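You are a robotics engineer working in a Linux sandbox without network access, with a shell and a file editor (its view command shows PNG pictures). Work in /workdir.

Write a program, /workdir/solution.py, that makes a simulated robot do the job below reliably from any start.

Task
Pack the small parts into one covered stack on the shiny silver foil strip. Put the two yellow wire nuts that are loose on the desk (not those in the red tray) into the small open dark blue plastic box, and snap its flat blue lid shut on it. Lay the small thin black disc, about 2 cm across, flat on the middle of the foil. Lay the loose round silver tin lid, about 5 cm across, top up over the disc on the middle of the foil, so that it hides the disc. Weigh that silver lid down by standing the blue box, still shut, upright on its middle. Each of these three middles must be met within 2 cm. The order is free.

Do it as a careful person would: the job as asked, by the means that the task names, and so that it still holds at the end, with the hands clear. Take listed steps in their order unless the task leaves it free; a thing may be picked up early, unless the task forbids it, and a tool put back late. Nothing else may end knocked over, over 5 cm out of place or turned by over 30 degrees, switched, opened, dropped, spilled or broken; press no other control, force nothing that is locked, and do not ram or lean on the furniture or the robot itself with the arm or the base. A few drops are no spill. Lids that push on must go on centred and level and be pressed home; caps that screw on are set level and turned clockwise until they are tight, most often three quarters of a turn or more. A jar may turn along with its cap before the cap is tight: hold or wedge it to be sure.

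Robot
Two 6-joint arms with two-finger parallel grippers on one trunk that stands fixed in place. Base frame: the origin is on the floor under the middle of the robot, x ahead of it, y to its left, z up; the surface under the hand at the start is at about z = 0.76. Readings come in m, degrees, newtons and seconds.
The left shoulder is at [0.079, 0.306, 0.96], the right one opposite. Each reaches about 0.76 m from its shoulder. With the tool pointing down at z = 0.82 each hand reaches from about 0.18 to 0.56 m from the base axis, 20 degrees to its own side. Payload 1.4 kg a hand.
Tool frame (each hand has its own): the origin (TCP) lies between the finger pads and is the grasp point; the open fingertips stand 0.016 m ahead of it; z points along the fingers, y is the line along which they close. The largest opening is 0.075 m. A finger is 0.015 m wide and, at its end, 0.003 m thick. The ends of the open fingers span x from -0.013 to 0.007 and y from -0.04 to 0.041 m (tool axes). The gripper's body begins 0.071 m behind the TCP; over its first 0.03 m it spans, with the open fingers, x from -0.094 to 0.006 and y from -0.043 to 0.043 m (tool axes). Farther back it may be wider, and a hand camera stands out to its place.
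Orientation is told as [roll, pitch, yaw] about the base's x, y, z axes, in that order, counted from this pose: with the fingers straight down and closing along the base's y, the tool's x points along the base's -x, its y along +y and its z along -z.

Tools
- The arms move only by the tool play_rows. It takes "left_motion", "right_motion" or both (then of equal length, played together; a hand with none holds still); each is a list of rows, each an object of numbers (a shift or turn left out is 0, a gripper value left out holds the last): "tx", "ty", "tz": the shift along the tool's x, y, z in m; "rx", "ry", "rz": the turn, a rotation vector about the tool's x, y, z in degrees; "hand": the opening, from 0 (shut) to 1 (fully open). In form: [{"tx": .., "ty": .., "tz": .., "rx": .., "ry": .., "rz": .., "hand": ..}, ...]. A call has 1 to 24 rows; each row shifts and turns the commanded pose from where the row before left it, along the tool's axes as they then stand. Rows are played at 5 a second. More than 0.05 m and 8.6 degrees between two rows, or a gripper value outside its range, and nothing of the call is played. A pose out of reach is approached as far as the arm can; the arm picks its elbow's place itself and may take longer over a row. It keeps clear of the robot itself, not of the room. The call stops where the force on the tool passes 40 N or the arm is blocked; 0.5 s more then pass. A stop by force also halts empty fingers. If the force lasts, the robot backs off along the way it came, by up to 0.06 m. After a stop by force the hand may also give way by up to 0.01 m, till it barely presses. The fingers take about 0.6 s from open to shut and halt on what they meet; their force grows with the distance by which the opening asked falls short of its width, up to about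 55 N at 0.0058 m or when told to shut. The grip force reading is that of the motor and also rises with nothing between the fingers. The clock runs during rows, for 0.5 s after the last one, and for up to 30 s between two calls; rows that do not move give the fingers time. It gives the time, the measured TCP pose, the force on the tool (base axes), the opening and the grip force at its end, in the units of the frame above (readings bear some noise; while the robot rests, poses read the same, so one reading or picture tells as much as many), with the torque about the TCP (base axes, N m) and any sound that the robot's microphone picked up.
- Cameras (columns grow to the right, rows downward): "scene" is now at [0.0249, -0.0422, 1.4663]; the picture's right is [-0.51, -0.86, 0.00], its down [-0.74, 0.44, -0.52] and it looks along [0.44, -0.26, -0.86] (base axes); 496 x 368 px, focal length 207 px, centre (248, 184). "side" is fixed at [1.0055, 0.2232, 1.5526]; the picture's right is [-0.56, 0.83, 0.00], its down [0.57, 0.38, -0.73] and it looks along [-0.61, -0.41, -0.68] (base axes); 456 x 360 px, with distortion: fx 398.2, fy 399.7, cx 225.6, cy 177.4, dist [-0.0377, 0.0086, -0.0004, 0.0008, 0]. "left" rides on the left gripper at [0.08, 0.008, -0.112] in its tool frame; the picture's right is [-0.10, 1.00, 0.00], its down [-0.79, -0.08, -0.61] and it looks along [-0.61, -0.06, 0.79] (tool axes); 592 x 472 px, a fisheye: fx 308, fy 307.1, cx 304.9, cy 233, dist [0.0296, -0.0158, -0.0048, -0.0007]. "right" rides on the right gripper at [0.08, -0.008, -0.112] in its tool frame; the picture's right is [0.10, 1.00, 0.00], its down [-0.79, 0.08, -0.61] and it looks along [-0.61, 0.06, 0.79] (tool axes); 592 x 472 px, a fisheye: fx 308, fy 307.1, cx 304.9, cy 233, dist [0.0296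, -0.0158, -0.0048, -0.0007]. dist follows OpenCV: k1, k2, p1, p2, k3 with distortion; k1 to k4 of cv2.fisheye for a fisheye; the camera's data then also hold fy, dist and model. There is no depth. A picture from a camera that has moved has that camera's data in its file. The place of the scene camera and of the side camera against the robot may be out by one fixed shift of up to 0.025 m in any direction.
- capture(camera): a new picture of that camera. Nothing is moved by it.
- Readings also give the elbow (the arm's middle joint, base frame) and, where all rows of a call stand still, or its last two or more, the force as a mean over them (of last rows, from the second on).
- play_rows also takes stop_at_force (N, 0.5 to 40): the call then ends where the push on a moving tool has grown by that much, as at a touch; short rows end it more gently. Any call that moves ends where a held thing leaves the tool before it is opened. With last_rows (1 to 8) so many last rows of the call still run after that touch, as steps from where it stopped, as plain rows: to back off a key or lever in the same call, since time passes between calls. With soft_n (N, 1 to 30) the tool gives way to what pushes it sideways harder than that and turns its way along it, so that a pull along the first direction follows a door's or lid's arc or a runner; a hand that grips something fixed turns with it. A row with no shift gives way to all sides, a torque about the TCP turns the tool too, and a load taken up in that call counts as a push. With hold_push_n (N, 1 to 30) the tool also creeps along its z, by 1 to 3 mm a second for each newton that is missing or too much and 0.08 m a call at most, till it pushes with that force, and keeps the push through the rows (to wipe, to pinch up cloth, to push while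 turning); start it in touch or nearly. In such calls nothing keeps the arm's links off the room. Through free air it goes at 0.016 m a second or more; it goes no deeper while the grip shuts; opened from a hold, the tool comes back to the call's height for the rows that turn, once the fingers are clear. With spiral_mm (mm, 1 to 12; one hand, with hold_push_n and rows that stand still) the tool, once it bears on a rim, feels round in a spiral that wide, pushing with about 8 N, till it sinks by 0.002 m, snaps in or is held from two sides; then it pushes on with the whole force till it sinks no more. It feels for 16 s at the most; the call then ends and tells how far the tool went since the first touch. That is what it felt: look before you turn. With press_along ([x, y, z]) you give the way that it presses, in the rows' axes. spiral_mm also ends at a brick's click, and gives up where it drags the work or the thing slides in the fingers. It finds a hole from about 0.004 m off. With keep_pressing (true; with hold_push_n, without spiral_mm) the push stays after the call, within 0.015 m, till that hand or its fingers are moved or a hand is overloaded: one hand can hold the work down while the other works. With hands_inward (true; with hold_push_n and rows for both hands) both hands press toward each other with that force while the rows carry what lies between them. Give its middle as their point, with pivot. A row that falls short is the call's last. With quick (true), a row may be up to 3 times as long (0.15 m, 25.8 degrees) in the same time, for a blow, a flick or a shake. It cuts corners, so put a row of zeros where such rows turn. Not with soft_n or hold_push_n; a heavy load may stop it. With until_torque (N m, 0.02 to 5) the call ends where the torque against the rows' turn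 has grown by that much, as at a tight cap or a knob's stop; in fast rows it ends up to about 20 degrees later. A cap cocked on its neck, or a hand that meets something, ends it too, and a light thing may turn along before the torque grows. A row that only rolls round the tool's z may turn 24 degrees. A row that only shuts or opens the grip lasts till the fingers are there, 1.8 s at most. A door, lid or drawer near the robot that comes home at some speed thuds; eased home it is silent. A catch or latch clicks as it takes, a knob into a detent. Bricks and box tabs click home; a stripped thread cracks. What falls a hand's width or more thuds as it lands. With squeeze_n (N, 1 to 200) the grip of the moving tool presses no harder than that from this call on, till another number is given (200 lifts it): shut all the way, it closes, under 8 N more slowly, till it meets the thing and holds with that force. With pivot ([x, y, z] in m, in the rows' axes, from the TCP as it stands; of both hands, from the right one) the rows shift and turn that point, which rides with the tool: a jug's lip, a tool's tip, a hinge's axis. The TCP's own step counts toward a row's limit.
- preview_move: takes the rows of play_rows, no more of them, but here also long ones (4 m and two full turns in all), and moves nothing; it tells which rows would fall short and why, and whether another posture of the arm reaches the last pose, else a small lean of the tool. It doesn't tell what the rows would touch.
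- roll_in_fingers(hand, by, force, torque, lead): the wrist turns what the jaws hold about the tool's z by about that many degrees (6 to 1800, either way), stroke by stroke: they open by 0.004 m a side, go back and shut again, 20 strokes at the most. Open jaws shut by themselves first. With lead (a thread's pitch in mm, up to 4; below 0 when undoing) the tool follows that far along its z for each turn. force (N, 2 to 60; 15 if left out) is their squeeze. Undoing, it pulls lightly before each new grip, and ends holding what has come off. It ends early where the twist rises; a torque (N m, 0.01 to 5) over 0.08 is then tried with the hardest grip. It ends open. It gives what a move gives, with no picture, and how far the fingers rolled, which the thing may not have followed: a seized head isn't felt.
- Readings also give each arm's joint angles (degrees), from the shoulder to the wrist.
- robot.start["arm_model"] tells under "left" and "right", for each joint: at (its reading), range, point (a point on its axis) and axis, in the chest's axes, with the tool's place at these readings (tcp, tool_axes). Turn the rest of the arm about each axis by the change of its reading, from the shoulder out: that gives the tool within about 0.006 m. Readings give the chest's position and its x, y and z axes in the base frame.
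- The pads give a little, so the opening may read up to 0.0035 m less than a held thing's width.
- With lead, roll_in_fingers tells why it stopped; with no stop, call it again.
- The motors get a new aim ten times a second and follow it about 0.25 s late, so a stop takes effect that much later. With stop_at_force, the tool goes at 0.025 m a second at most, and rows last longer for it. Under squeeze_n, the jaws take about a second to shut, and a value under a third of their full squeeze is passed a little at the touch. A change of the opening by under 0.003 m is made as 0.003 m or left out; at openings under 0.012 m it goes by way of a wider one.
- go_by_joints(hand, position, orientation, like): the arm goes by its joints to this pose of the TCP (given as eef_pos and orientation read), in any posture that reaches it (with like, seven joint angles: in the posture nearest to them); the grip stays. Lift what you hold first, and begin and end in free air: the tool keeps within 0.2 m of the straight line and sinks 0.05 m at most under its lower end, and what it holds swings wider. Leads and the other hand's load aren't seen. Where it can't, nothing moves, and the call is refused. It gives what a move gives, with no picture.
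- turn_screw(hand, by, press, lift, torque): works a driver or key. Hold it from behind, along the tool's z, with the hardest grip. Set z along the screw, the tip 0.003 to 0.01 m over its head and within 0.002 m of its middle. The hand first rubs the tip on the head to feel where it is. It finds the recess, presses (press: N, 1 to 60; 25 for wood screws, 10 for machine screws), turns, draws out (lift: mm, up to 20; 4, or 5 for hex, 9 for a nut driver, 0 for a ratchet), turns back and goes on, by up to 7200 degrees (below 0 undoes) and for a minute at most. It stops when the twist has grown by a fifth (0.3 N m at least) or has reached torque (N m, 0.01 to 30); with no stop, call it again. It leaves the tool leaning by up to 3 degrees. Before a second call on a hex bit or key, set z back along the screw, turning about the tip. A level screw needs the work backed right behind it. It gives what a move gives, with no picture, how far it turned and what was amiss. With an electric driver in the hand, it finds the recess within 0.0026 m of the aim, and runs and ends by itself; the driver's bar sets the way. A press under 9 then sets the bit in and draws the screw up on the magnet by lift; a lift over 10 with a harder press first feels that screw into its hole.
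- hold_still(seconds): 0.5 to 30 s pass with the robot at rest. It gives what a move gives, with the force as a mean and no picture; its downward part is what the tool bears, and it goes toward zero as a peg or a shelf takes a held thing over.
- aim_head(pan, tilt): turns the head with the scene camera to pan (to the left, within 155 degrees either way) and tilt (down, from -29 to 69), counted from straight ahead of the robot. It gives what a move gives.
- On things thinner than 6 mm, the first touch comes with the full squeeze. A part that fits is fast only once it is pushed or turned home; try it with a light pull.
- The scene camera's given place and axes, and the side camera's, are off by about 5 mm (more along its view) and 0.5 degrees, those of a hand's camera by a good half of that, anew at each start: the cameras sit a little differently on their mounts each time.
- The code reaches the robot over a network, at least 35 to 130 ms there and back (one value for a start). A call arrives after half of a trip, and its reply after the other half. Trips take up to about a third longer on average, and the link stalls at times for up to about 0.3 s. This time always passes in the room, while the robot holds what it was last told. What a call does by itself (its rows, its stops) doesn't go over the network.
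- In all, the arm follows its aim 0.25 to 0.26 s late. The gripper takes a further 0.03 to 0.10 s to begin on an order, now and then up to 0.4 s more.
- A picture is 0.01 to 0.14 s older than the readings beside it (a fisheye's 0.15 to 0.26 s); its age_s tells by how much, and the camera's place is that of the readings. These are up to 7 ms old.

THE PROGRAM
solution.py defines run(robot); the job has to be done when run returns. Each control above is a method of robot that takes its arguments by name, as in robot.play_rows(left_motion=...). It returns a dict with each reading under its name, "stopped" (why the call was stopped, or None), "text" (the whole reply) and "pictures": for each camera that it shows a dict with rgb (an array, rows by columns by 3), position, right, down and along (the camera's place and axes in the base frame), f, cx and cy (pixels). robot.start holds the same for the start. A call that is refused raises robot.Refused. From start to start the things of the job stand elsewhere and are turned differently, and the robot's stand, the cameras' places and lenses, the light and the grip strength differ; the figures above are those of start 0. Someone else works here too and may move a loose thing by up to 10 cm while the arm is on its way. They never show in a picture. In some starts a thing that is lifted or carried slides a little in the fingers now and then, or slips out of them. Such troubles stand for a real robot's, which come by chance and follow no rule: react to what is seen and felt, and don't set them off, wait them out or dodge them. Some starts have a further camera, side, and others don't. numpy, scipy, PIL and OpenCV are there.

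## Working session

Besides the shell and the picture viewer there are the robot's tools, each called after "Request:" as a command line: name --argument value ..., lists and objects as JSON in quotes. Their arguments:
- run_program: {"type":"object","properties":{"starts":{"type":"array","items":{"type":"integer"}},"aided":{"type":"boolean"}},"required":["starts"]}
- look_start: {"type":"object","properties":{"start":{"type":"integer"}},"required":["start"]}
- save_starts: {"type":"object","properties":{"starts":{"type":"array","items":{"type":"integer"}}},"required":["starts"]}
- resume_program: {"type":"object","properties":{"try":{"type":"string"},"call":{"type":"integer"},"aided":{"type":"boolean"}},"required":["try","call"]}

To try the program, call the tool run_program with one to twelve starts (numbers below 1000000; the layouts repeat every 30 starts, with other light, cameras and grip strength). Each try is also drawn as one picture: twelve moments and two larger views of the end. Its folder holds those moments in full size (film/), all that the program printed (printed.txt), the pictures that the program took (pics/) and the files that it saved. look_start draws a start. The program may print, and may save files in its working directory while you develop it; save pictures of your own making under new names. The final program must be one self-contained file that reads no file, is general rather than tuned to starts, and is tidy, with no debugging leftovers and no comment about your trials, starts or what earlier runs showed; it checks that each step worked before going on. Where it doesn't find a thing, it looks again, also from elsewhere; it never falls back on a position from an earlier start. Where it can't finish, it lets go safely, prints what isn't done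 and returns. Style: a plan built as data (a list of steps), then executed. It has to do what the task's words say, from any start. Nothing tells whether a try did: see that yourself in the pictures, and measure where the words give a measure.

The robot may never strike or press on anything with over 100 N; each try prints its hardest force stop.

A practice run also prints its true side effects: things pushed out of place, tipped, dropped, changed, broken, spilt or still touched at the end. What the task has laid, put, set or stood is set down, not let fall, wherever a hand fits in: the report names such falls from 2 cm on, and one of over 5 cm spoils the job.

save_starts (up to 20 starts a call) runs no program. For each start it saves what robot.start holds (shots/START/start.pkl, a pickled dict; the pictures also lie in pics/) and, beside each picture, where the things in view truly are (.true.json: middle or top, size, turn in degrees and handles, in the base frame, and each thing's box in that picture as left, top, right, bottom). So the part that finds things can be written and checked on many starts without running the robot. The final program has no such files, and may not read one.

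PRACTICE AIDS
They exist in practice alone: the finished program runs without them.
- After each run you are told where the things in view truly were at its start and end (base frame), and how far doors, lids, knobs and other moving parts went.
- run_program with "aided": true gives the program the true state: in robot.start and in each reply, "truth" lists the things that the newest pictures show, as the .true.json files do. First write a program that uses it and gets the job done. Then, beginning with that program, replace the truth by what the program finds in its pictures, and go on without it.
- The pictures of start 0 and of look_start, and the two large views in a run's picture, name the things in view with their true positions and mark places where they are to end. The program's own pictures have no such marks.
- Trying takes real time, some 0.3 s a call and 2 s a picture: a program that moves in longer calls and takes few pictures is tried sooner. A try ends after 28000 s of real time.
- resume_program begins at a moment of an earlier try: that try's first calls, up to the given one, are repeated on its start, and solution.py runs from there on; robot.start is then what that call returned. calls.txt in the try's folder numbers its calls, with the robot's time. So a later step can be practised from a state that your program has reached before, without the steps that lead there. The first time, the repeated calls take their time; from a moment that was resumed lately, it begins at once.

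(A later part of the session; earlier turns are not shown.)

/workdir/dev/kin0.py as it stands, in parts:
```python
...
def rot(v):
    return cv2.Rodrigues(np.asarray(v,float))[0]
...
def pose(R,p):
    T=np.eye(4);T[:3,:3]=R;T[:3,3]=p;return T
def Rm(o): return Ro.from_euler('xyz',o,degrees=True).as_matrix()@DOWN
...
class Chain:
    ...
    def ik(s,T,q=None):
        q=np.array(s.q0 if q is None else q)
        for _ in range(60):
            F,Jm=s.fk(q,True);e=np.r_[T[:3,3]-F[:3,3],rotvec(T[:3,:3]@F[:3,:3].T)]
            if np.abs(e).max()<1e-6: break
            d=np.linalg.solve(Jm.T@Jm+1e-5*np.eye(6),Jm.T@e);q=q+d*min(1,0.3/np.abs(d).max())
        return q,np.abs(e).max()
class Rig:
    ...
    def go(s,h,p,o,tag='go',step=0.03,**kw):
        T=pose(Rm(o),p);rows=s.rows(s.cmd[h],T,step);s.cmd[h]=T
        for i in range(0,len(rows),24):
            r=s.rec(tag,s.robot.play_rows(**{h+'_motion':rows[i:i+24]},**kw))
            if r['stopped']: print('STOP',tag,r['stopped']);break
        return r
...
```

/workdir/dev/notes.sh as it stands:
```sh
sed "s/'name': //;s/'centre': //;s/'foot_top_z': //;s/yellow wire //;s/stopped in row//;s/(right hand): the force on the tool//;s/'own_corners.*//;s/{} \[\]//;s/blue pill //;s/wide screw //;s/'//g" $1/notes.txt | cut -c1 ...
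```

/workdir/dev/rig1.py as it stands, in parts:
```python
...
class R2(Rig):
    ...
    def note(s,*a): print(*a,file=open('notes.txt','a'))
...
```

View /workdir/view/a.png

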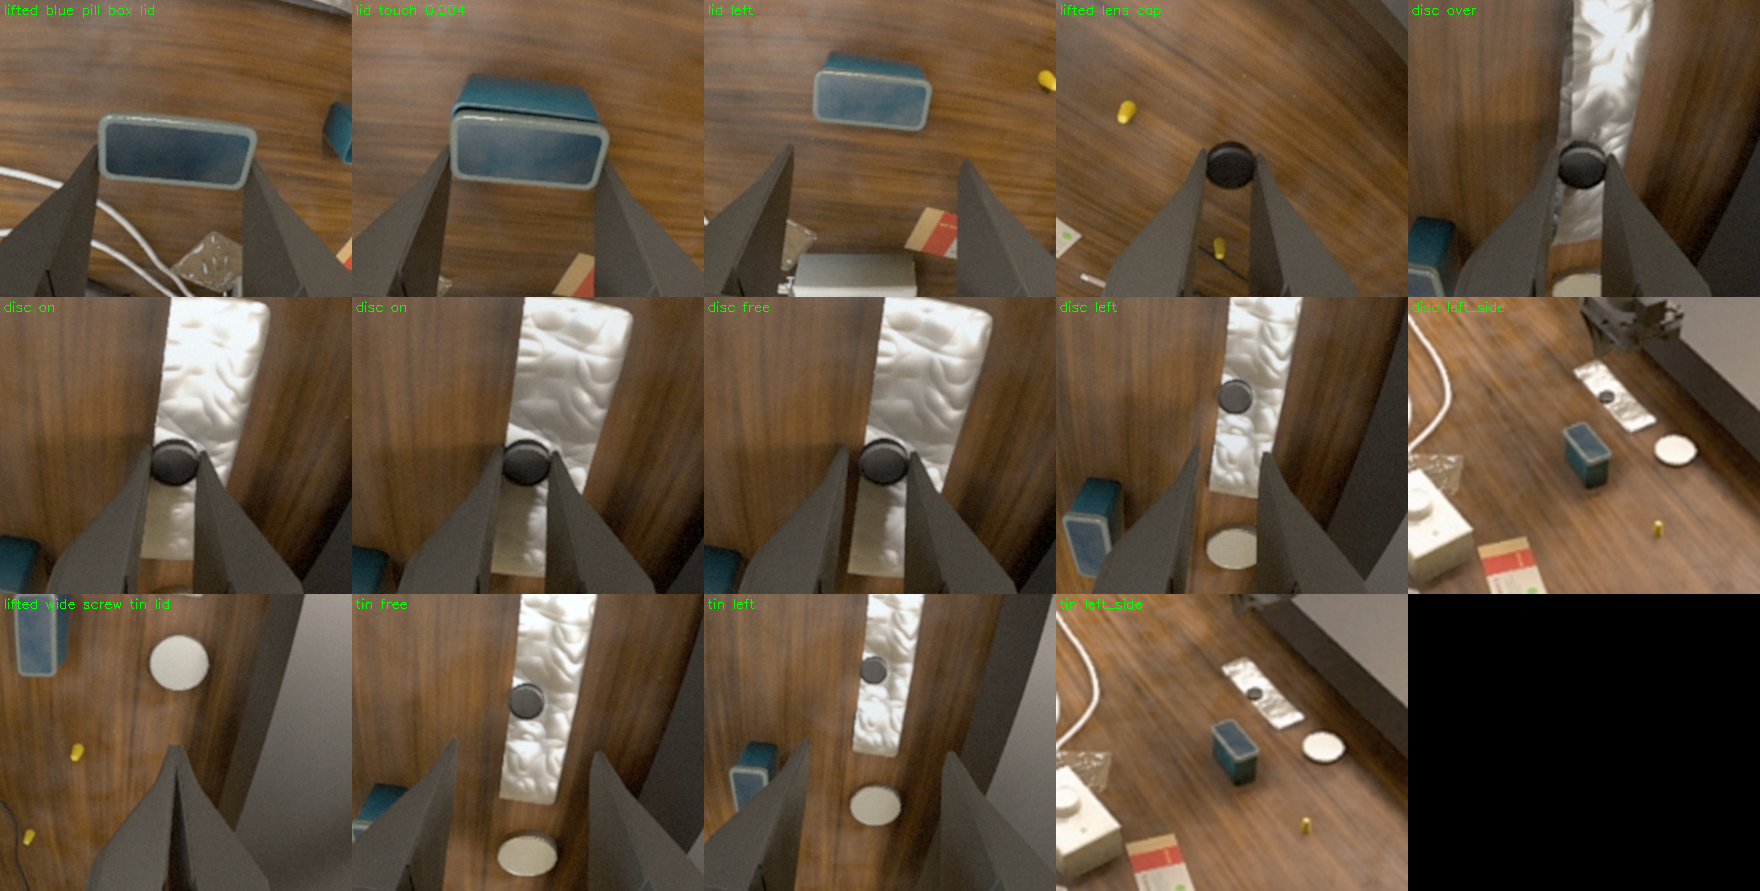

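```bash
cd /workdir; python3 - <<'E'
import pickle
st,L=pickle.load(open('runs/008_start2/log.pkl','rb'))
seen=set(st)
for i,(t,r,c,_) in enumerate(L):
    for k in r:
        if k not in seen:
            seen.add(k);print('   new key',i+1,t,k,'=',str(r[k])[:300], '| stopped',r['stopped'])
E
sh dev/notes.sh runs/008_start2 | grep push | cut -c1-150 | tail -4; python3 - <<'E'
import pickle
st,L=pickle.load(open('/workdir/runs/008_start2/log.pkl','rb'))
for t,r,c,_ in L:
    if t in('lid left','disc left'): print([x for x in r['truth'] if 'pill' in x['name'] or 'anti' in x['name']])
E
```

```text
   new key 1 go left joints allow a turn about the tool's z of = [90.0, -150.0] | stopped None
   new key 2 hand left_mean force = [-2.79, -1.67, -1.92] | stopped None
   new key 2 hand right_mean force = [0.21, -0.23, -0.1] | stopped None
   new key 2 hand right joints allow a turn about the tool's z of = [70.0, -170.0] | stopped None
   new key 12 lifted blue pill box lid taken =  | stopped None
   new key 59 push heard = snap | stopped None
   new key 105 go right hand out of reach, approached as far as the arm can = row 2 (row 2: the arm would meet the robot's body; short by 0.02 m and 0.0 degrees) | stopped None
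push 8 59.6 tcp [ 0.3319 -0.032   0.8168] F [2.4, 2.5, 9.1] w 0.0651 16.7  
push 16 61.0 tcp [ 0.3312 -0.0325  0.815 ] F [0.2, -0.1, 16.5] w 0.0651 16.5  {heard: snap} []
push 25 62.4 tcp [ 0.3304 -0.0329  0.813 ] F [0.0, 0.5, 24.2] w 0.0651 17.0  
push 1 65.0 tcp [ 0.3309 -0.0321  0.8169] F [-3.6, -3.1, 3.2] w 0.0651 17.3  
[{'name': 'blue pill box', 'centre': [0.329, -0.035, 0.781], 'size': [0.064, 0.03, 0.042], 'yaw': -92.0, 'tilt': 0, 'foot_top_z': [0.76, 0.802]}, {'name': 'antistatic bag', 'centre': [0.234, -0.14, 0.767], 'corners': [[0.254, -0.212, 0.771], [0.25, -0.067, 0.774], [0.213, -0.066, 0.761], [0.217, -0.214, 0.76]], 'top_z': 0.784, 'own_corners': [[0.213, -0.066, 0.761], [0.217, -0.214, 0.76], [0.254, -0.212, 0.771], [0.25, -0.067, 0.774]], 'lies_open': 1.0}, {'name': 'blue pill box lid', 'centre': [0.329, -0.035, 0.805], 'size': [0.066, 0.032, 0.006], 'yaw': -89.0, 'tilt': 0, 'foot_top_z': [0.802, 0.808]}]
[{'name': 'blue pill box', 'centre': [0.329, -0.035, 0.781], 'size': [0.064, 0.03, 0.042], 'yaw': -92.0, 'tilt': 0, 'foot_top_z': [0.76, 0.802]}, {'name': 'antistatic bag', 'centre': [0.23, -0.141, 0.764], 'corners': [[0.249, -0.214, 0.765], [0.248, -0.067, 0.765], [0.209, -0.067, 0.768], [0.21, -0.214, 0.768]], 'top_z': 0.771, 'own_corners': [[0.209, -0.067, 0.768], [0.21, -0.214, 0.768], [0.249, -0.214, 0.765], [0.248, -0.067, 0.765]], 'lies_open': 1.0}, {'name': 'blue pill box lid', 'centre': [0.329, -0.035, 0.805], 'size': [0.066, 0.032, 0.006], 'yaw': -89.0, 'tilt': 0, 'foot_top_z': [0.802, 0.808]}]
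```

```bash
cd /workdir; cat > dev/exp5.py <<'E'
import re
def run(robot):
    g=R2(robot)
    g.go('left',[0.28,0.42,0.99],[0,0,0]);g.go('right',[0.3,-0.14,0.9],[0,0,0])
    def ok(p,o,hand):
        A=g.cmd['right'];B=pose(Rm(o),[0.32,p[1],0.9]);C=pose(Rm(o),[0.32,p[1],p[2]]);D=pose(Rm(o),p)
        rows=g.rows(A,B,n=1)+g.rows(B,C,n=1)+g.rows(C,D,n=1)
        if hand is not None:
            for r in rows: r['hand']=hand
        return robot.preview_move(right_motion=rows)['text']
    t0=time.time()
    g.note(ok([0.3,-0.14,0.773],[0,0,0],1));g.note(ok([0.1,-0.14,0.773],[0,0,0],1))
    def limit(y,z,o,hand):
        lo,hi=0.14,0.268
        for i in range(6):
            m=(lo+hi)/2
            if 'short' in ok([m,y,z],o,hand): lo=m
            else: hi=m
        return int(round(hi*1000))
    yaws=[-60,-45,-30,-15,0,15,30,45,60,75,90,120]
    g.note(yaws)
    g.note('row hand 0.3',[limit(-0.12,0.773,[0,0,y],0.3) for y in yaws[::3]])
    for hand in (1,0.8,0.4):
        g.hand('right',hand)
        g.note(hand,[limit(-0.12,0.773,[0,0,y],None) for y in yaws])
    g.note('z.80',[limit(-0.12,0.80,[0,0,y],None) for y in yaws[::2]])
    g.note('z.85',[limit(-0.12,0.85,[0,0,y],None) for y in yaws[::2]])
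    g.note('y-.2',[limit(-0.2,0.773,[0,0,y],None) for y in yaws[::2]])
    g.note(g.r['time_s'],time.time()-t0)
E
cat dev/kin0.py dev/rig1.py dev/exp5.py > solution.py
python3 - <<'E'
import sys,pickle;sys.path.insert(0,'dev')
from kin0 import *
np.set_printoptions(suppress=True,linewidth=200,precision=0)
st=pickle.load(open('shots/2/start.pkl','rb'));ch=Chain(st,'right')
for tilt in (0,15,30):
  for yaw in (0,45,90):
    q=None;out=[]
    for r in np.arange(0.3,0.7,0.005):
        q,e=ch.ik(pose(rot([0,-np.radians(tilt),0])@Rm([0,0,yaw]),[0.06+r,-0.3,0.775]),q)
        if e>1e-4: break
        out.append((r,q))
    print(tilt,yaw,[(round(float(r),3),np.degrees(q[1:4])) for r,q in (out[-12],out[-5],out[-1])])
E
```

```text
0 0 [(0.43, array([56., 69., 55.])), (0.465, array([66., 49., 65.])), (0.485, array([77., 28., 75.]))]
0 45 [(0.445, array([57., 68., 56.])), (0.48, array([68., 47., 66.])), (0.5, array([80., 22., 78.]))]
0 90 [(0.475, array([57., 68., 56.])), (0.51, array([67., 47., 66.])), (0.53, array([80., 22., 78.]))]
15 0 [(0.495, array([56., 68., 41.])), (0.53, array([67., 48., 51.])), (0.55, array([78., 25., 62.]))]
15 45 [(0.505, array([56., 69., 40.])), (0.54, array([66., 49., 50.])), (0.56, array([76., 29., 60.]))]
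15 90 [(0.535, array([57., 69., 39.])), (0.57, array([67., 49., 49.])), (0.59, array([77., 29., 59.]))]
30 0 [(0.56, array([58., 68., 24.])), (0.595, array([69., 47., 35.])), (0.615, array([81., 22., 47.]))]
30 45 [(0.57, array([59., 68., 23.])), (0.605, array([69., 47., 34.])), (0.625, array([81., 24., 45.]))]
30 90 [(0.595, array([60., 69., 21.])), (0.63, array([70., 49., 31.])), (0.65, array([80., 28., 42.]))]
```

Request:
run_program --starts '[2]'

```text
start 2: the program ran to its end; ended at 44 s after 355 calls; force stops 0; side effects: none; picture: runs/009_start2/film.png
truly, at the start (base frame, m): yellow wire nut middle [0.378, 0.223, 0.769], turned 170.0 degrees; blue pill box middle [0.328, -0.029, 0.781], turned -90.0 degrees; yellow wire nut middle [0.308, 0.09, 0.769], turned -122.0 degrees; lens cap middle [0.253, 0.14, 0.763], turned -18.0 degrees; antistatic bag middle [0.234, -0.14, 0.767], its own corners [[0.213, -0.066, 0.761], [0.217, -0.214, 0.76], [0.254, -0.212, 0.771], [0.25, -0.067, 0.774]], 100% lying open; wide screw tin lid middle [0.22, -0.01, 0.765], turned -90.0 degrees; blue pill box lid middle [0.32, -0.18, 0.763], turned -90.0 degrees; black patch cable middle [0.433, 0.291, 0.763]; loyalty card middle [0.474, 0.064, 0.76], turned -101.0 degrees; desk display middle [0.516, 0.245, 0.81], turned -34.0 degrees; plastic vial middle [0.513, 0.158, 0.764], turned -86.0 degrees; screw bag middle [0.495, -0.111, 0.765], its own corners [[0.448, -0.125, 0.765], [0.509, -0.158, 0.764], [0.54, -0.099, 0.765], [0.481, -0.067, 0.766]], 100% lying open; white dimmer knob middle [0.542, -0.024, 0.814], turned to -0.0 degrees (shut 0.0, open 300.0); white dimmer middle [0.542, -0.024, 0.793], turned -82.0 degrees; narrow screw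 tin lid middle [0.25, 0.45, 0.793], turned -90.0 degrees; white metal box middle [0.543, -0.032, 0.78], turned -82.0 degrees
truly, at the end (base frame, m): yellow wire nut middle [0.378, 0.223, 0.769], turned 170.0 degrees; blue pill box middle [0.328, -0.029, 0.781], turned -90.0 degrees; yellow wire nut middle [0.308, 0.09, 0.769], turned -122.0 degrees; lens cap middle [0.253, 0.14, 0.763], turned -18.0 degrees; antistatic bag middle [0.234, -0.14, 0.767], its own corners [[0.213, -0.066, 0.761], [0.217, -0.214, 0.76], [0.254, -0.212, 0.771], [0.25, -0.067, 0.774]], 100% lying open; wide screw tin lid middle [0.22, -0.01, 0.765], turned -90.0 degrees; blue pill box lid middle [0.32, -0.18, 0.763], turned -90.0 degrees; narrow screw tin lid middle [0.25, 0.45, 0.793], turned -90.0 degrees; narrow screw tin middle [0.25, 0.45, 0.777], turned -90.0 degrees; wide screw tin middle [0.353, 0.463, 0.779], turned -48.0 degrees; screw bag middle [0.495, -0.111, 0.765], its own corners [[0.448, -0.125, 0.765], [0.509, -0.158, 0.764], [0.54, -0.099, 0.765], [0.481, -0.067, 0.766]], 100% lying open; extension cord middle [0.51, -0.266, 0.766]; white dimmer knob middle [0.542, -0.024, 0.814], turned to -0.0 degrees (shut 0.0, open 300.0); white dimmer middle [0.542, -0.024, 0.793], turned -82.0 degrees; long screwdriver middle [0.574, -0.17, 0.771], turned 67.0 degrees; white metal box middle [0.543, -0.032, 0.78], turned -82.0 degrees
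truly, parts that move: white dimmer knob turns from 0 (shut) to 300 (open) degrees: -0 at the start, -0 to -0 on the way, -0 at the end
```

```bash
cd /workdir; ls; ls dev runs; cat runs/009_start2/notes.txt | head -150
```

```text
dev
pics
runs
shots
solution.py
start0
view
dev:
a1.py
ba0.py
cam0.py
camerr.py
exp2.py
exp3.py
exp4.py
exp5.py
fit0.py
fit1.py
kin0.py
lay.py
mont.py
notes.sh
rig1.py
show.py
stiff.py

runs:
003_start2
004_start2
005_start2
006_start2
007_start2
008_start2
009_start2
every row is in reach
right hand would fall short: row 3 (row 3: the arm would meet the robot's body; short by 0.072 m and 0.0 degrees; no clear posture reaches the last pose from here)
[-60, -45, -30, -15, 0, 15, 30, 45, 60, 75, 90, 120]
row hand 0.3 [218, 184, 200, 226]
1 [218, 210, 198, 184, 170, 184, 200, 212, 220, 226, 226, 262]
0.8 [214, 204, 194, 182, 170, 182, 196, 206, 214, 218, 218, 256]
0.4 [200, 194, 186, 180, 170, 180, 188, 196, 200, 204, 204, 242]
z.80 [200, 186, 170, 188, 200, 202]
z.85 [184, 180, 170, 180, 184, 184]
y-.2 [200, 186, 180, 188, 200, 204]
25.2 54.190988540649414
```

```bash
cd /workdir/dev; cat kin0.py; echo -------; cat cam0.py; echo -------; cat rig1.py; echo ------; cat exp5.py
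```

```text
import numpy as np, pickle, time, cv2
from scipy.spatial.transform import Rotation as Ro
DOWN=np.diag([-1.,1,-1])
def rot(v):
    return cv2.Rodrigues(np.asarray(v,float))[0]
def rotvec(R): return Ro.from_matrix(R).as_rotvec()
def pose(R,p):
    T=np.eye(4);T[:3,:3]=R;T[:3,3]=p;return T
def Rm(o): return Ro.from_euler('xyz',o,degrees=True).as_matrix()@DOWN
def ortho(R):
    u,_,vt=np.linalg.svd(R);return u@vt
J=[0,1,3,4,5,6]
class Chain:
    def __init__(s,start,side):
        m=start['arm_model'][side]
        s.q0=np.radians(m['at'])[J];s.lim=np.radians(m['range'])[J]
        s.pt=np.array(m['point'])[J]+[0,0,0.96];a=np.array(m['axis'])[J];s.ax=a/np.linalg.norm(a,axis=1)[:,None]
        s.T0=pose(ortho(np.array(m['tool_axes']).T),np.array(m['tcp'])+[0,0,0.96])
    def fk(s,q,jac=False):
        T=np.eye(4);A=[];P=[]
        for a,p,d in zip(s.ax,s.pt,q-s.q0):
            A.append(T[:3,:3]@a);P.append(T[:3,:3]@p+T[:3,3])
            R=rot(a*d);T=T@pose(R,p-R@p)
        T=T@s.T0
        if not jac: return T
        A=np.array(A);return T,np.r_[np.cross(A,T[:3,3]-np.array(P)).T,A.T]
    def ik(s,T,q=None):
        q=np.array(s.q0 if q is None else q)
        for _ in range(60):
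            F,Jm=s.fk(q,True);e=np.r_[T[:3,3]-F[:3,3],rotvec(T[:3,:3]@F[:3,:3].T)]
            if np.abs(e).max()<1e-6: break
            d=np.linalg.solve(Jm.T@Jm+1e-5*np.eye(6),Jm.T@e);q=q+d*min(1,0.3/np.abs(d).max())
        return q,np.abs(e).max()
class Rig:
    def __init__(s,robot):
        s.robot=robot;s.r=robot.start;s.log=[]
        s.ch={h:Chain(robot.start,h) for h in('left','right')}
        s.cmd={h:s.meas(h) for h in s.ch}
    def meas(s,h): return pose(Rm(s.r[h+'_orientation']),s.r[h+'_eef_pos'])
    def rec(s,tag,r):
        if 'time_s' in r: s.r=r
        s.log.append((tag,r,{h:s.cmd[h].copy() for h in s.cmd},s.r if 'time_s' not in r else None))
        return r
    def rows(s,A,B,step=0.03,n=None):
        rv=rotvec(A[:3,:3].T@B[:3,:3]);d=B[:3,3]-A[:3,3]
        n=n or int(max(1,np.ceil(np.linalg.norm(d)/step),np.ceil(np.degrees(np.linalg.norm(rv))/8)))
        return [dict(zip(('tx','ty','tz','rx','ry','rz'),map(float,np.r_[(A[:3,:3]@rot(rv*i/n)).T@d/n,np.degrees(rv)/n]))) for i in range(n)]
    def go(s,h,p,o,tag='go',step=0.03,**kw):
        T=pose(Rm(o),p);rows=s.rows(s.cmd[h],T,step);s.cmd[h]=T
        for i in range(0,len(rows),24):
            r=s.rec(tag,s.robot.play_rows(**{h+'_motion':rows[i:i+24]},**kw))
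            if r['stopped']: print('STOP',tag,r['stopped']);break
        return r
    def hand(s,h,v,**kw): return s.rec('hand',s.robot.play_rows(**{h+'_motion':[{'hand':v}]},**kw))
    def cap(s,c,tag='cap'):
        s.rec('hold',s.robot.hold_still(seconds=0.5))
        return s.rec(tag,s.robot.capture(camera=c))
    def save(s): pickle.dump((s.robot.start,s.log),open('log.pkl','wb'))
-------
import numpy as np,cv2
def campose(p):
    from kin0 import ortho,pose
    return pose(ortho(np.c_[p['right'],p['down'],p['along']]),p['position'])
def project(p,T,P):
    X=(np.asarray(P)-T[:3,3])@T[:3,:3]
    if p.get('model')=='fisheye':
        r=np.hypot(X[...,0],X[...,1])+1e-12;th=np.arctan2(r,X[...,2]);k=p['dist'];t2=th*th
        s=th*(1+t2*(k[0]+t2*(k[1]+t2*(k[2]+t2*k[3]))))/r
    else:
        s=1/np.maximum(X[...,2],1e-6)
        if 'dist' in p:
            r2=(X[...,0]**2+X[...,1]**2)*s*s;s=s*(1+p['dist'][0]*r2+p['dist'][1]*r2**2)
    return np.stack([p['cx']+p['f']*s*X[...,0],p['cy']+p.get('fy',p['f'])*s*X[...,1]],-1)
def rays(p,uv):
    uv=np.asarray(uv,float);x=(uv[...,0]-p['cx'])/p['f'];y=(uv[...,1]-p['cy'])/p['fy'];rd=np.hypot(x,y)+1e-12;th=rd.copy();k=p['dist']
    for _ in range(8):
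        t2=th*th;th=rd/(1+t2*(k[0]+t2*(k[1]+t2*(k[2]+t2*k[3]))))
    return np.stack([np.sin(th)*x/rd,np.sin(th)*y/rd,np.cos(th)],-1)
-------
DQ=np.array([-0.02199-0.0113,0.00921,-0.00304,0.05083,-0.00675,0.09405])
LAGP=np.radians([0.18,0.5,0.5,0.2,0.3,0.3]);LAGN=np.radians([0.18,0.8,0.28,0.42,0.35,0.3])
class R2(Rig):
    h='right'
    def q(s): return s.ch[s.h].ik(s.meas(s.h),np.radians(s.r[s.h+'_joint angles'])[J])[0]
    def true(s): return s.ch[s.h].fk(s.q()+DQ)
    def play(s,T,tag='go',step=0.03,n=None,**kw):
        h=s.h;A=s.cmd[h];rows=s.rows(A,T,step,n);s.cmd[h]=T
        r=s.rec(tag,s.robot.play_rows(**{h+'_motion':rows},**kw))
        if r['stopped']:
            d=T[:3,3]-A[:3,3];f=np.clip((s.meas(h)[:3,3]-A[:3,3])@d/max(d@d,1e-12),0,1)
            s.cmd[h]=pose(A[:3,:3]@rot(f*rotvec(A[:3,:3].T@T[:3,:3])),A[:3,3]+f*d)
            if 'as was asked' not in r['stopped']: raise RuntimeError(r['stopped'])
        return r
    def qm(s,p,o): return s.ch[s.h].ik(pose(Rm(o),p),s.q())[0]-DQ
    def to(s,p,o,**kw):
        qt=s.qm(p,o);e=qt-s.q();k=np.tanh(e/np.radians(0.3))
        return s.play(s.ch[s.h].fk(qt+np.where(e>0,LAGP,LAGN)*k),**kw)
    def fine(s,p,o,tol=0.0005,n=8):
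        ch=s.ch[s.h];qt=s.qm(p,o);s.to(p,o);hist=[]
        for i in range(n):
            err=s.true()[:3,3]-p;hist.append(tuple((err*1e3).round(1).tolist()))
            if np.hypot(*err[:2])<tol and abs(err[2])<2*tol: break
            q=s.q();qc=ch.ik(s.cmd[s.h],q)[0];e=qt-q;lag=qc-q
            edge=np.where(e>0,np.maximum(lag,0.7*LAGP),np.minimum(lag,-0.7*LAGN))
            qc=np.where(np.abs(e)>np.radians(0.05),q+np.clip(edge,-1.6*LAGN,1.6*LAGP)+0.8*e,qc)
            s.play(ch.fk(qc),tag='fine')
        s.note('fine',hist)
    def note(s,*a): print(*a,file=open('notes.txt','a'))
    def st(s,tag,names=()):
        T=s.true();r=s.r
        s.note(tag,r['time_s'],'tcp',T[:3,3].round(4),'F',r[s.h+'_force'],'w',r[s.h+'_gripper_width'],r[s.h+'_gripper_force'],(r['stopped'] or '')[:70],{k:v for k,v in r.items() if 'sound' in k or 'hear' in k},[l for l in r['text'].split('\n') if 'click' in l or 'sound' in l or 'thud' in l])
        for t in r.get('truth',[]):
            if t['name'] in names: s.note('    ',{k:v for k,v in t.items() if k not in('size',)})
    def touch(s,dz,f=4,step=0.003):
        T=s.cmd[s.h].copy();T[2,3]-=dz;return s.play(T,'touch',step=max(step,dz/23),stop_at_force=f)
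    def lift(s,dz,step=0.02):
        T=s.cmd[s.h].copy();T[2,3]+=dz;return s.play(T,'lift',step=step)
    def look(s,tag,names,side=False):
        s.cap(s.h,tag);tr=s.log[-1][1].get('truth');s.r=dict(s.r,truth=tr);s.st(tag,names)
        if side: s.rec(tag+'_side',s.robot.capture(camera='side'))
    def sync(s):
        r=s.r;h=s.h;s.cmd[h]=s.meas(h)
        r=s.rec('sync',s.robot.go_by_joints(hand=h,position=r[h+'_eef_pos'],orientation=r[h+'_orientation']));s.st('sync')
    def push(s,F,n=4,base=None,tag='push'):
        ch=s.ch[s.h];q=s.q() if base is None else base;_,Jm=ch.fk(q,True)
        tau=Jm.T@np.array([0,0,-F,0,0,0.]);qc=q+tau/np.array([80,80,80,10,10,10.])
        r=s.play(ch.fk(qc),tag,n=n);s.st(f'push {F}');return r
    def truth(s,name):
        return [t for t in s.r['truth'] if t['name']==name][0]
------
import re
def run(robot):
    g=R2(robot)
    g.go('left',[0.28,0.42,0.99],[0,0,0]);g.go('right',[0.3,-0.14,0.9],[0,0,0])
    def ok(p,o,hand):
        A=g.cmd['right'];B=pose(Rm(o),[0.32,p[1],0.9]);C=pose(Rm(o),[0.32,p[1],p[2]]);D=pose(Rm(o),p)
        rows=g.rows(A,B,n=1)+g.rows(B,C,n=1)+g.rows(C,D,n=1)
        if hand is not None:
            for r in rows: r['hand']=hand
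        return robot.preview_move(right_motion=rows)['text']
    t0=time.time()
    g.note(ok([0.3,-0.14,0.773],[0,0,0],1));g.note(ok([0.1,-0.14,0.773],[0,0,0],1))
    def limit(y,z,o,hand):
        lo,hi=0.14,0.268
        for i in range(6):
            m=(lo+hi)/2
            if 'short' in ok([m,y,z],o,hand): lo=m
            else: hi=m
        return int(round(hi*1000))
    yaws=[-60,-45,-30,-15,0,15,30,45,60,75,90,120]
    g.note(yaws)
    g.note('row hand 0.3',[limit(-0.12,0.773,[0,0,y],0.3) for y in yaws[::3]])
    for hand in (1,0.8,0.4):
        g.hand('right',hand)
        g.note(hand,[limit(-0.12,0.773,[0,0,y],None) for y in yaws])
    g.note('z.80',[limit(-0.12,0.80,[0,0,y],None) for y in yaws[::2]])
    g.note('z.85',[limit(-0.12,0.85,[0,0,y],None) for y in yaws[::2]])
    g.note('y-.2',[limit(-0.2,0.773,[0,0,y],None) for y in yaws[::2]])
    g.note(g.r['time_s'],time.time()-t0)
```

```bash
cd /workdir/dev; cat ba0.py; echo -------; cat fit0.py; echo -------; cat mont.py; echo ------; cat show.py; cat notes.sh
```

```text
import pickle,sys,cv2,numpy as np,itertools,time
sys.path.insert(0,'dev')
from mont import mont
from kin0 import *
from cam0 import *
from scipy.optimize import least_squares
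import scipy.sparse as sp
run=sys.argv[1];side='right'
st,L=pickle.load(open(run+'/log.pkl','rb'))
V=[]
for t,r,c,last in L:
    if t in('cap','touchcap') and side in r['pictures']:
        p=r['pictures'][side];V.append(dict(p=p,T0=campose(p),last=last,truth=r['truth'],cmd=c[side]))
print(len(V),[t.get('box') for t in V[0]['truth']][:4])
def pnp(v):
    T=[t for t in v['truth'] if 'box' in t and 'size' in t and max(t['size'])<0.09 and min(t['box'])>2 and t['box'][2]<588 and t['box'][3]<468]
    def mk(x): return pose(rot(x[:3])@v['T0'][:3,:3],v['T0'][:3,3]+x[3:])
    def res(x):
        out=[]
        for t in T:
            C=np.array(list(itertools.product([-.5,.5],repeat=3)))*t['size']
            C=C@Ro.from_euler('z',t['yaw'],degrees=True).as_matrix().T+t['centre']
            u=project(v['p'],mk(x),C);b=np.r_[u.min(0),u.max(0)]-t['box'];out+=[(b[0]+b[2])/2,(b[1]+b[3])/2]
        return np.r_[out,(x[3:]-[.01,0,0])/0.01,(x[:3]-np.radians([-2,3,-6]))/0.03]
    return mk(least_squares(res,np.zeros(6),loss='soft_l1').x)
for v in V: v['T']=pnp(v)
RES=0.0006;X0,Y0=0.15,-0.42;NX,NY=520,1100
gx,gy=np.meshgrid(X0+RES*np.arange(NX),Y0+RES*np.arange(NY),indexing='ij')
G=np.stack([gx,gy,0*gx+0.76],-1).astype('float32')
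def woodmask(rgb):
    f=cv2.GaussianBlur(rgb,(0,0),1.5).astype('float32')+2
    a=np.log(f[...,0]/f[...,2]);b=np.log(f[...,0]/f[...,1])
    m=((a>0.42)&(b>0.25)&(b<0.9)&(f[...,0]<215)).astype('uint8')
    m[330:]=0
    return cv2.erode(m,np.ones((7,7)))
def orth(v):
    uv=project(v['p'],v['T'],G).astype('float32')
    g=np.log(v['p']['rgb'].astype('float32').sum(2)+20)
    m=cv2.remap(woodmask(v['p']['rgb']),uv[...,0],uv[...,1],cv2.INTER_NEAREST).astype('float32')
    d=G-v['T'][:3,3];m*=(np.hypot(d[...,0],d[...,1])<-1.2*d[...,2])
    o=cv2.remap(g,uv[...,0],uv[...,1],cv2.INTER_CUBIC)
    bl=lambda s:cv2.GaussianBlur(o*m,(0,0),s)/(cv2.GaussianBlur(m,(0,0),s)+1e-4)
    return (bl(1.5)-bl(7))*m,m
def ground(r,T):
    d=r@T[:3,:3].T;return (T[:3,3]+d*((0.76-T[2,3])/d[:,2:]))[:,:2]
for it in range(5):
    O=[orth(v) for v in V];M=[];W=32;S=10 if it<3 else 4
    for i,j in itertools.combinations(range(len(V)),2):
        if not(j-i<3 or i in(0,2,3,11,12,13) or j in (11,12,13,29)): continue
        (a,ma),(b,mb)=O[i],O[j];pts=[]
        ok=cv2.blur(ma*mb,(2*W+2*S,2*W+2*S))
        for x in range(W+S,NX-W-S,48):
            for y in range(W+S,NY-W-S,48):
                if ok[x,y]<0.9: continue
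                c=cv2.matchTemplate(b[x-W-S:x+W+S,y-W-S:y+W+S],a[x-W:x+W,y-W:y+W],cv2.TM_CCOEFF_NORMED)
                u,w=np.unravel_index(c.argmax(),c.shape)
                if c[u,w]<0.6 or not(0<u<2*S and 0<w<2*S): continue
                n=c[u-1:u+2,w-1:w+2];gr=np.array([n[2,1]-n[0,1],n[1,2]-n[1,0]])/2
                hxy=(n[2,2]+n[0,0]-n[2,0]-n[0,2])/4
                H=-np.array([[n[2,1]+n[0,1]-2*n[1,1],hxy],[hxy,n[1,2]+n[1,0]-2*n[1,1]]])
                if np.linalg.eigvalsh(H)[0]<=1e-4: continue
                d=np.array([u-S,w-S])+np.linalg.solve(H,gr)
                pts.append((G[x,y],G[x,y]+np.r_[d*RES,0],np.linalg.cholesky(H/(1.02-c[u,w])).T))
        if len(pts)>3:
            A=np.array([p[0] for p in pts]);B=np.array([p[1] for p in pts])
            M.append((i,j,(A-V[i]['T'][:3,3])@V[i]['T'][:3,:3],(B-V[j]['T'][:3,3])@V[j]['T'][:3,:3],np.array([p[2] for p in pts])))
    def mk(x): return [pose(rot(y[:3])@v['T'][:3,:3],v['T'][:3,3]+y[3:]) for v,y in zip(V,x.reshape(-1,6))]
    def res(x):
        T=mk(x);out=[np.einsum('nij,nj->ni',w,(ground(a,T[i])-ground(b,T[j]))/RES).ravel()*5*(V[i]['T'][2,3]+V[j]['T'][2,3]-1.52)/(T[i][2,3]+T[j][2,3]-1.52) for i,j,a,b,w in M]
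        return np.concatenate(out+[x*np.tile([30,30,30,200,200,200],len(V))])
    Sp=sp.lil_matrix((len(res(np.zeros(6*len(V)))),6*len(V)));k=0
    for i,j,a,b,w in M: Sp[k:k+2*len(a),6*i:6*i+6]=1;Sp[k:k+2*len(a),6*j:6*j+6]=1;k+=2*len(a)
    for q in range(6*len(V)): Sp[k+q,q]=1
    x=np.zeros(6*len(V))
    from scipy.optimize._numdiff import approx_derivative,group_columns
    for _ in range(6):
        f=res(x);Jm=approx_derivative(res,x,method='2-point',abs_step=1e-6,sparsity=Sp).toarray();w=1/(1+f*f);w[k:]=1
        Hs=Jm.T@(Jm*w[:,None]);x=x-np.linalg.solve(Hs,Jm.T@(w*f))
    for v,T in zip(V,mk(x)): v['T']=T
    print(it,k//2,np.median(np.abs(res(x)[:k])),np.abs(x.reshape(-1,6)).mean(0))
sd=np.sqrt(np.diag(np.linalg.inv(Hs))).reshape(-1,6)
for v,s in zip(V,sd): v['sd']=s
pickle.dump((st,V),open(run+'/ba.pkl','wb'))
mont([np.clip(128+o*1500,0,255).astype('uint8')[...,None].repeat(3,2) for o,m in [O[0],O[4],O[12],O[14]]],'view/a.png',2,0.7)
-------
import pickle,sys,numpy as np
sys.path.insert(0,'dev')
from kin0 import *
from scipy.optimize import least_squares
np.set_printoptions(suppress=True,linewidth=200,precision=2)
st,V=pickle.load(open(sys.argv[1]+'/ba.pkl','rb'))
ch=Chain(st,'right')
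C=[np.linalg.inv(pose(Rm(v['last']['right_orientation']),v['last']['right_eef_pos']))@v['T0'] for v in V]
TC=np.mean(C,0);TC[:3,:3]=ortho(TC[:3,:3]);print(TC[:3,3]*1e3,np.std(C,0)[:3,3]*1e3)
for v in V:
    qr=np.radians(v['last']['right_joint angles'])[J]
    v['q'],_=ch.ik(v['T0']@np.linalg.inv(TC),qr);v['lag']=ch.ik(v['cmd'],qr)[0]-v['q']
    F,Jm=ch.fk(v['q'],True);v['J']=Jm
V=[v for v in V if v['sd'][4]<2*np.median([w['sd'][4] for w in V])];print(len(V))
def D(x): return pose(rot(x[:3]),x[3:6])
def resid(x,mode):
    out=[]
    for v in V:
        dq=x[4:10].copy()
        if 'b' in mode: dq+=x[16:22]*np.clip(v['lag']/np.radians(0.2),-1,1)
        if 'g' in mode: dq+=x[22:28]*(v['J'][2]-0.044*0)
        if 's' in mode: dq+=x[28:34]*(v['q']-V[0]['q'])
        P=ch.fk(v['q']+dq)@TC@D(x[10:16])
        E=v['T'].copy();E[:3,3]=(E[:3,3]-[0.3,0,0.76])*(1+x[3]);E=pose(rot([0,0,x[2]]),[0.3+x[0],x[1],0.76])@E
        out.append(np.r_[np.degrees(rotvec(E[:3,:3]@P[:3,:3].T)),(E-P)[:3,3]*1e3])
    return np.array(out)
for mode in ['','b','g','s','bg','bgs']:
    pr=np.r_[[.02,.02,.1,.1],[0.06]*6,[0.006]*3,[0.003]*3,[0.02]*6,[0.2]*6,[0.05]*6]
    r=least_squares(lambda x:np.r_[(resid(x,mode)/[.15,.15,.15,.5,.5,.5]).ravel(),x/pr],np.zeros(34),loss='soft_l1',x_scale=pr)
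    x=r.x;R=resid(x,mode)
    print(mode,'rms',R.std(0),'scale',x[3].round(3),'dq',np.degrees(x[4:10]),'cam',np.degrees(x[10:13]),x[13:16]*1e3,'\n   b',np.degrees(x[16:22]),'g',np.degrees(x[22:28]),'s',x[28:34]*100)
    if mode=='': R0=R
print(np.c_[R0,R][10:26])
-------
import sys,cv2,numpy as np
def mont(files,out,cols=3,scale=1.0,labels=None):
    ims=[cv2.imread(f) if isinstance(f,str) else f for f in files]
    ims=[cv2.resize(i,None,fx=scale,fy=scale,interpolation=cv2.INTER_CUBIC if scale>1 else cv2.INTER_AREA) for i in ims]
    h=max(i.shape[0] for i in ims);w=max(i.shape[1] for i in ims)
    rows=(len(ims)+cols-1)//cols
    M=np.zeros((rows*h,cols*w,3),np.uint8)
    for k,i in enumerate(ims):
        r,c=divmod(k,cols);M[r*h:r*h+i.shape[0],c*w:c*w+i.shape[1]]=i
        lab=labels[k] if labels else (files[k][-28:] if isinstance(files[k],str) else str(k))
        cv2.putText(M,lab,(c*w+3,r*h+14),0,0.45,(0,255,0),1)
    cv2.imwrite(out,M)
if __name__=='__main__':
    mont(sys.argv[4:],sys.argv[1],int(sys.argv[2]),float(sys.argv[3]))
------
import pickle,sys,cv2,re
sys.path.insert(0,'dev')
from mont import mont
st,L=pickle.load(open(sys.argv[1]+'/log.pkl','rb'))
pat=sys.argv[2];sc=float(sys.argv[3]) if len(sys.argv)>3 else 1
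ims=[];labs=[]
for t,r,c,_ in L:
    if r.get('pictures') and re.search(pat,t):
        k,p=list(r['pictures'].items())[0];i=p['rgb'][...,::-1]
        i=i[60:330,150:470] if k!='side' else cv2.resize(i[90:225,160:320],None,fx=2,fy=2,interpolation=cv2.INTER_CUBIC)
        ims.append((255*(i/255.)**0.7).astype('uint8'));labs.append(t)
mont(ims,'view/a.png',int(sys.argv[4]) if len(sys.argv)>4 else 5,sc,labs)
sed "s/'name': //;s/'centre': //;s/'foot_top_z': //;s/yellow wire //;s/stopped in row//;s/(right hand): the force on the tool//;s/'own_corners.*//;s/{} \[\]//;s/blue pill //;s/wide screw //;s/'//g" $1/notes.txt | cut -c1-190
```

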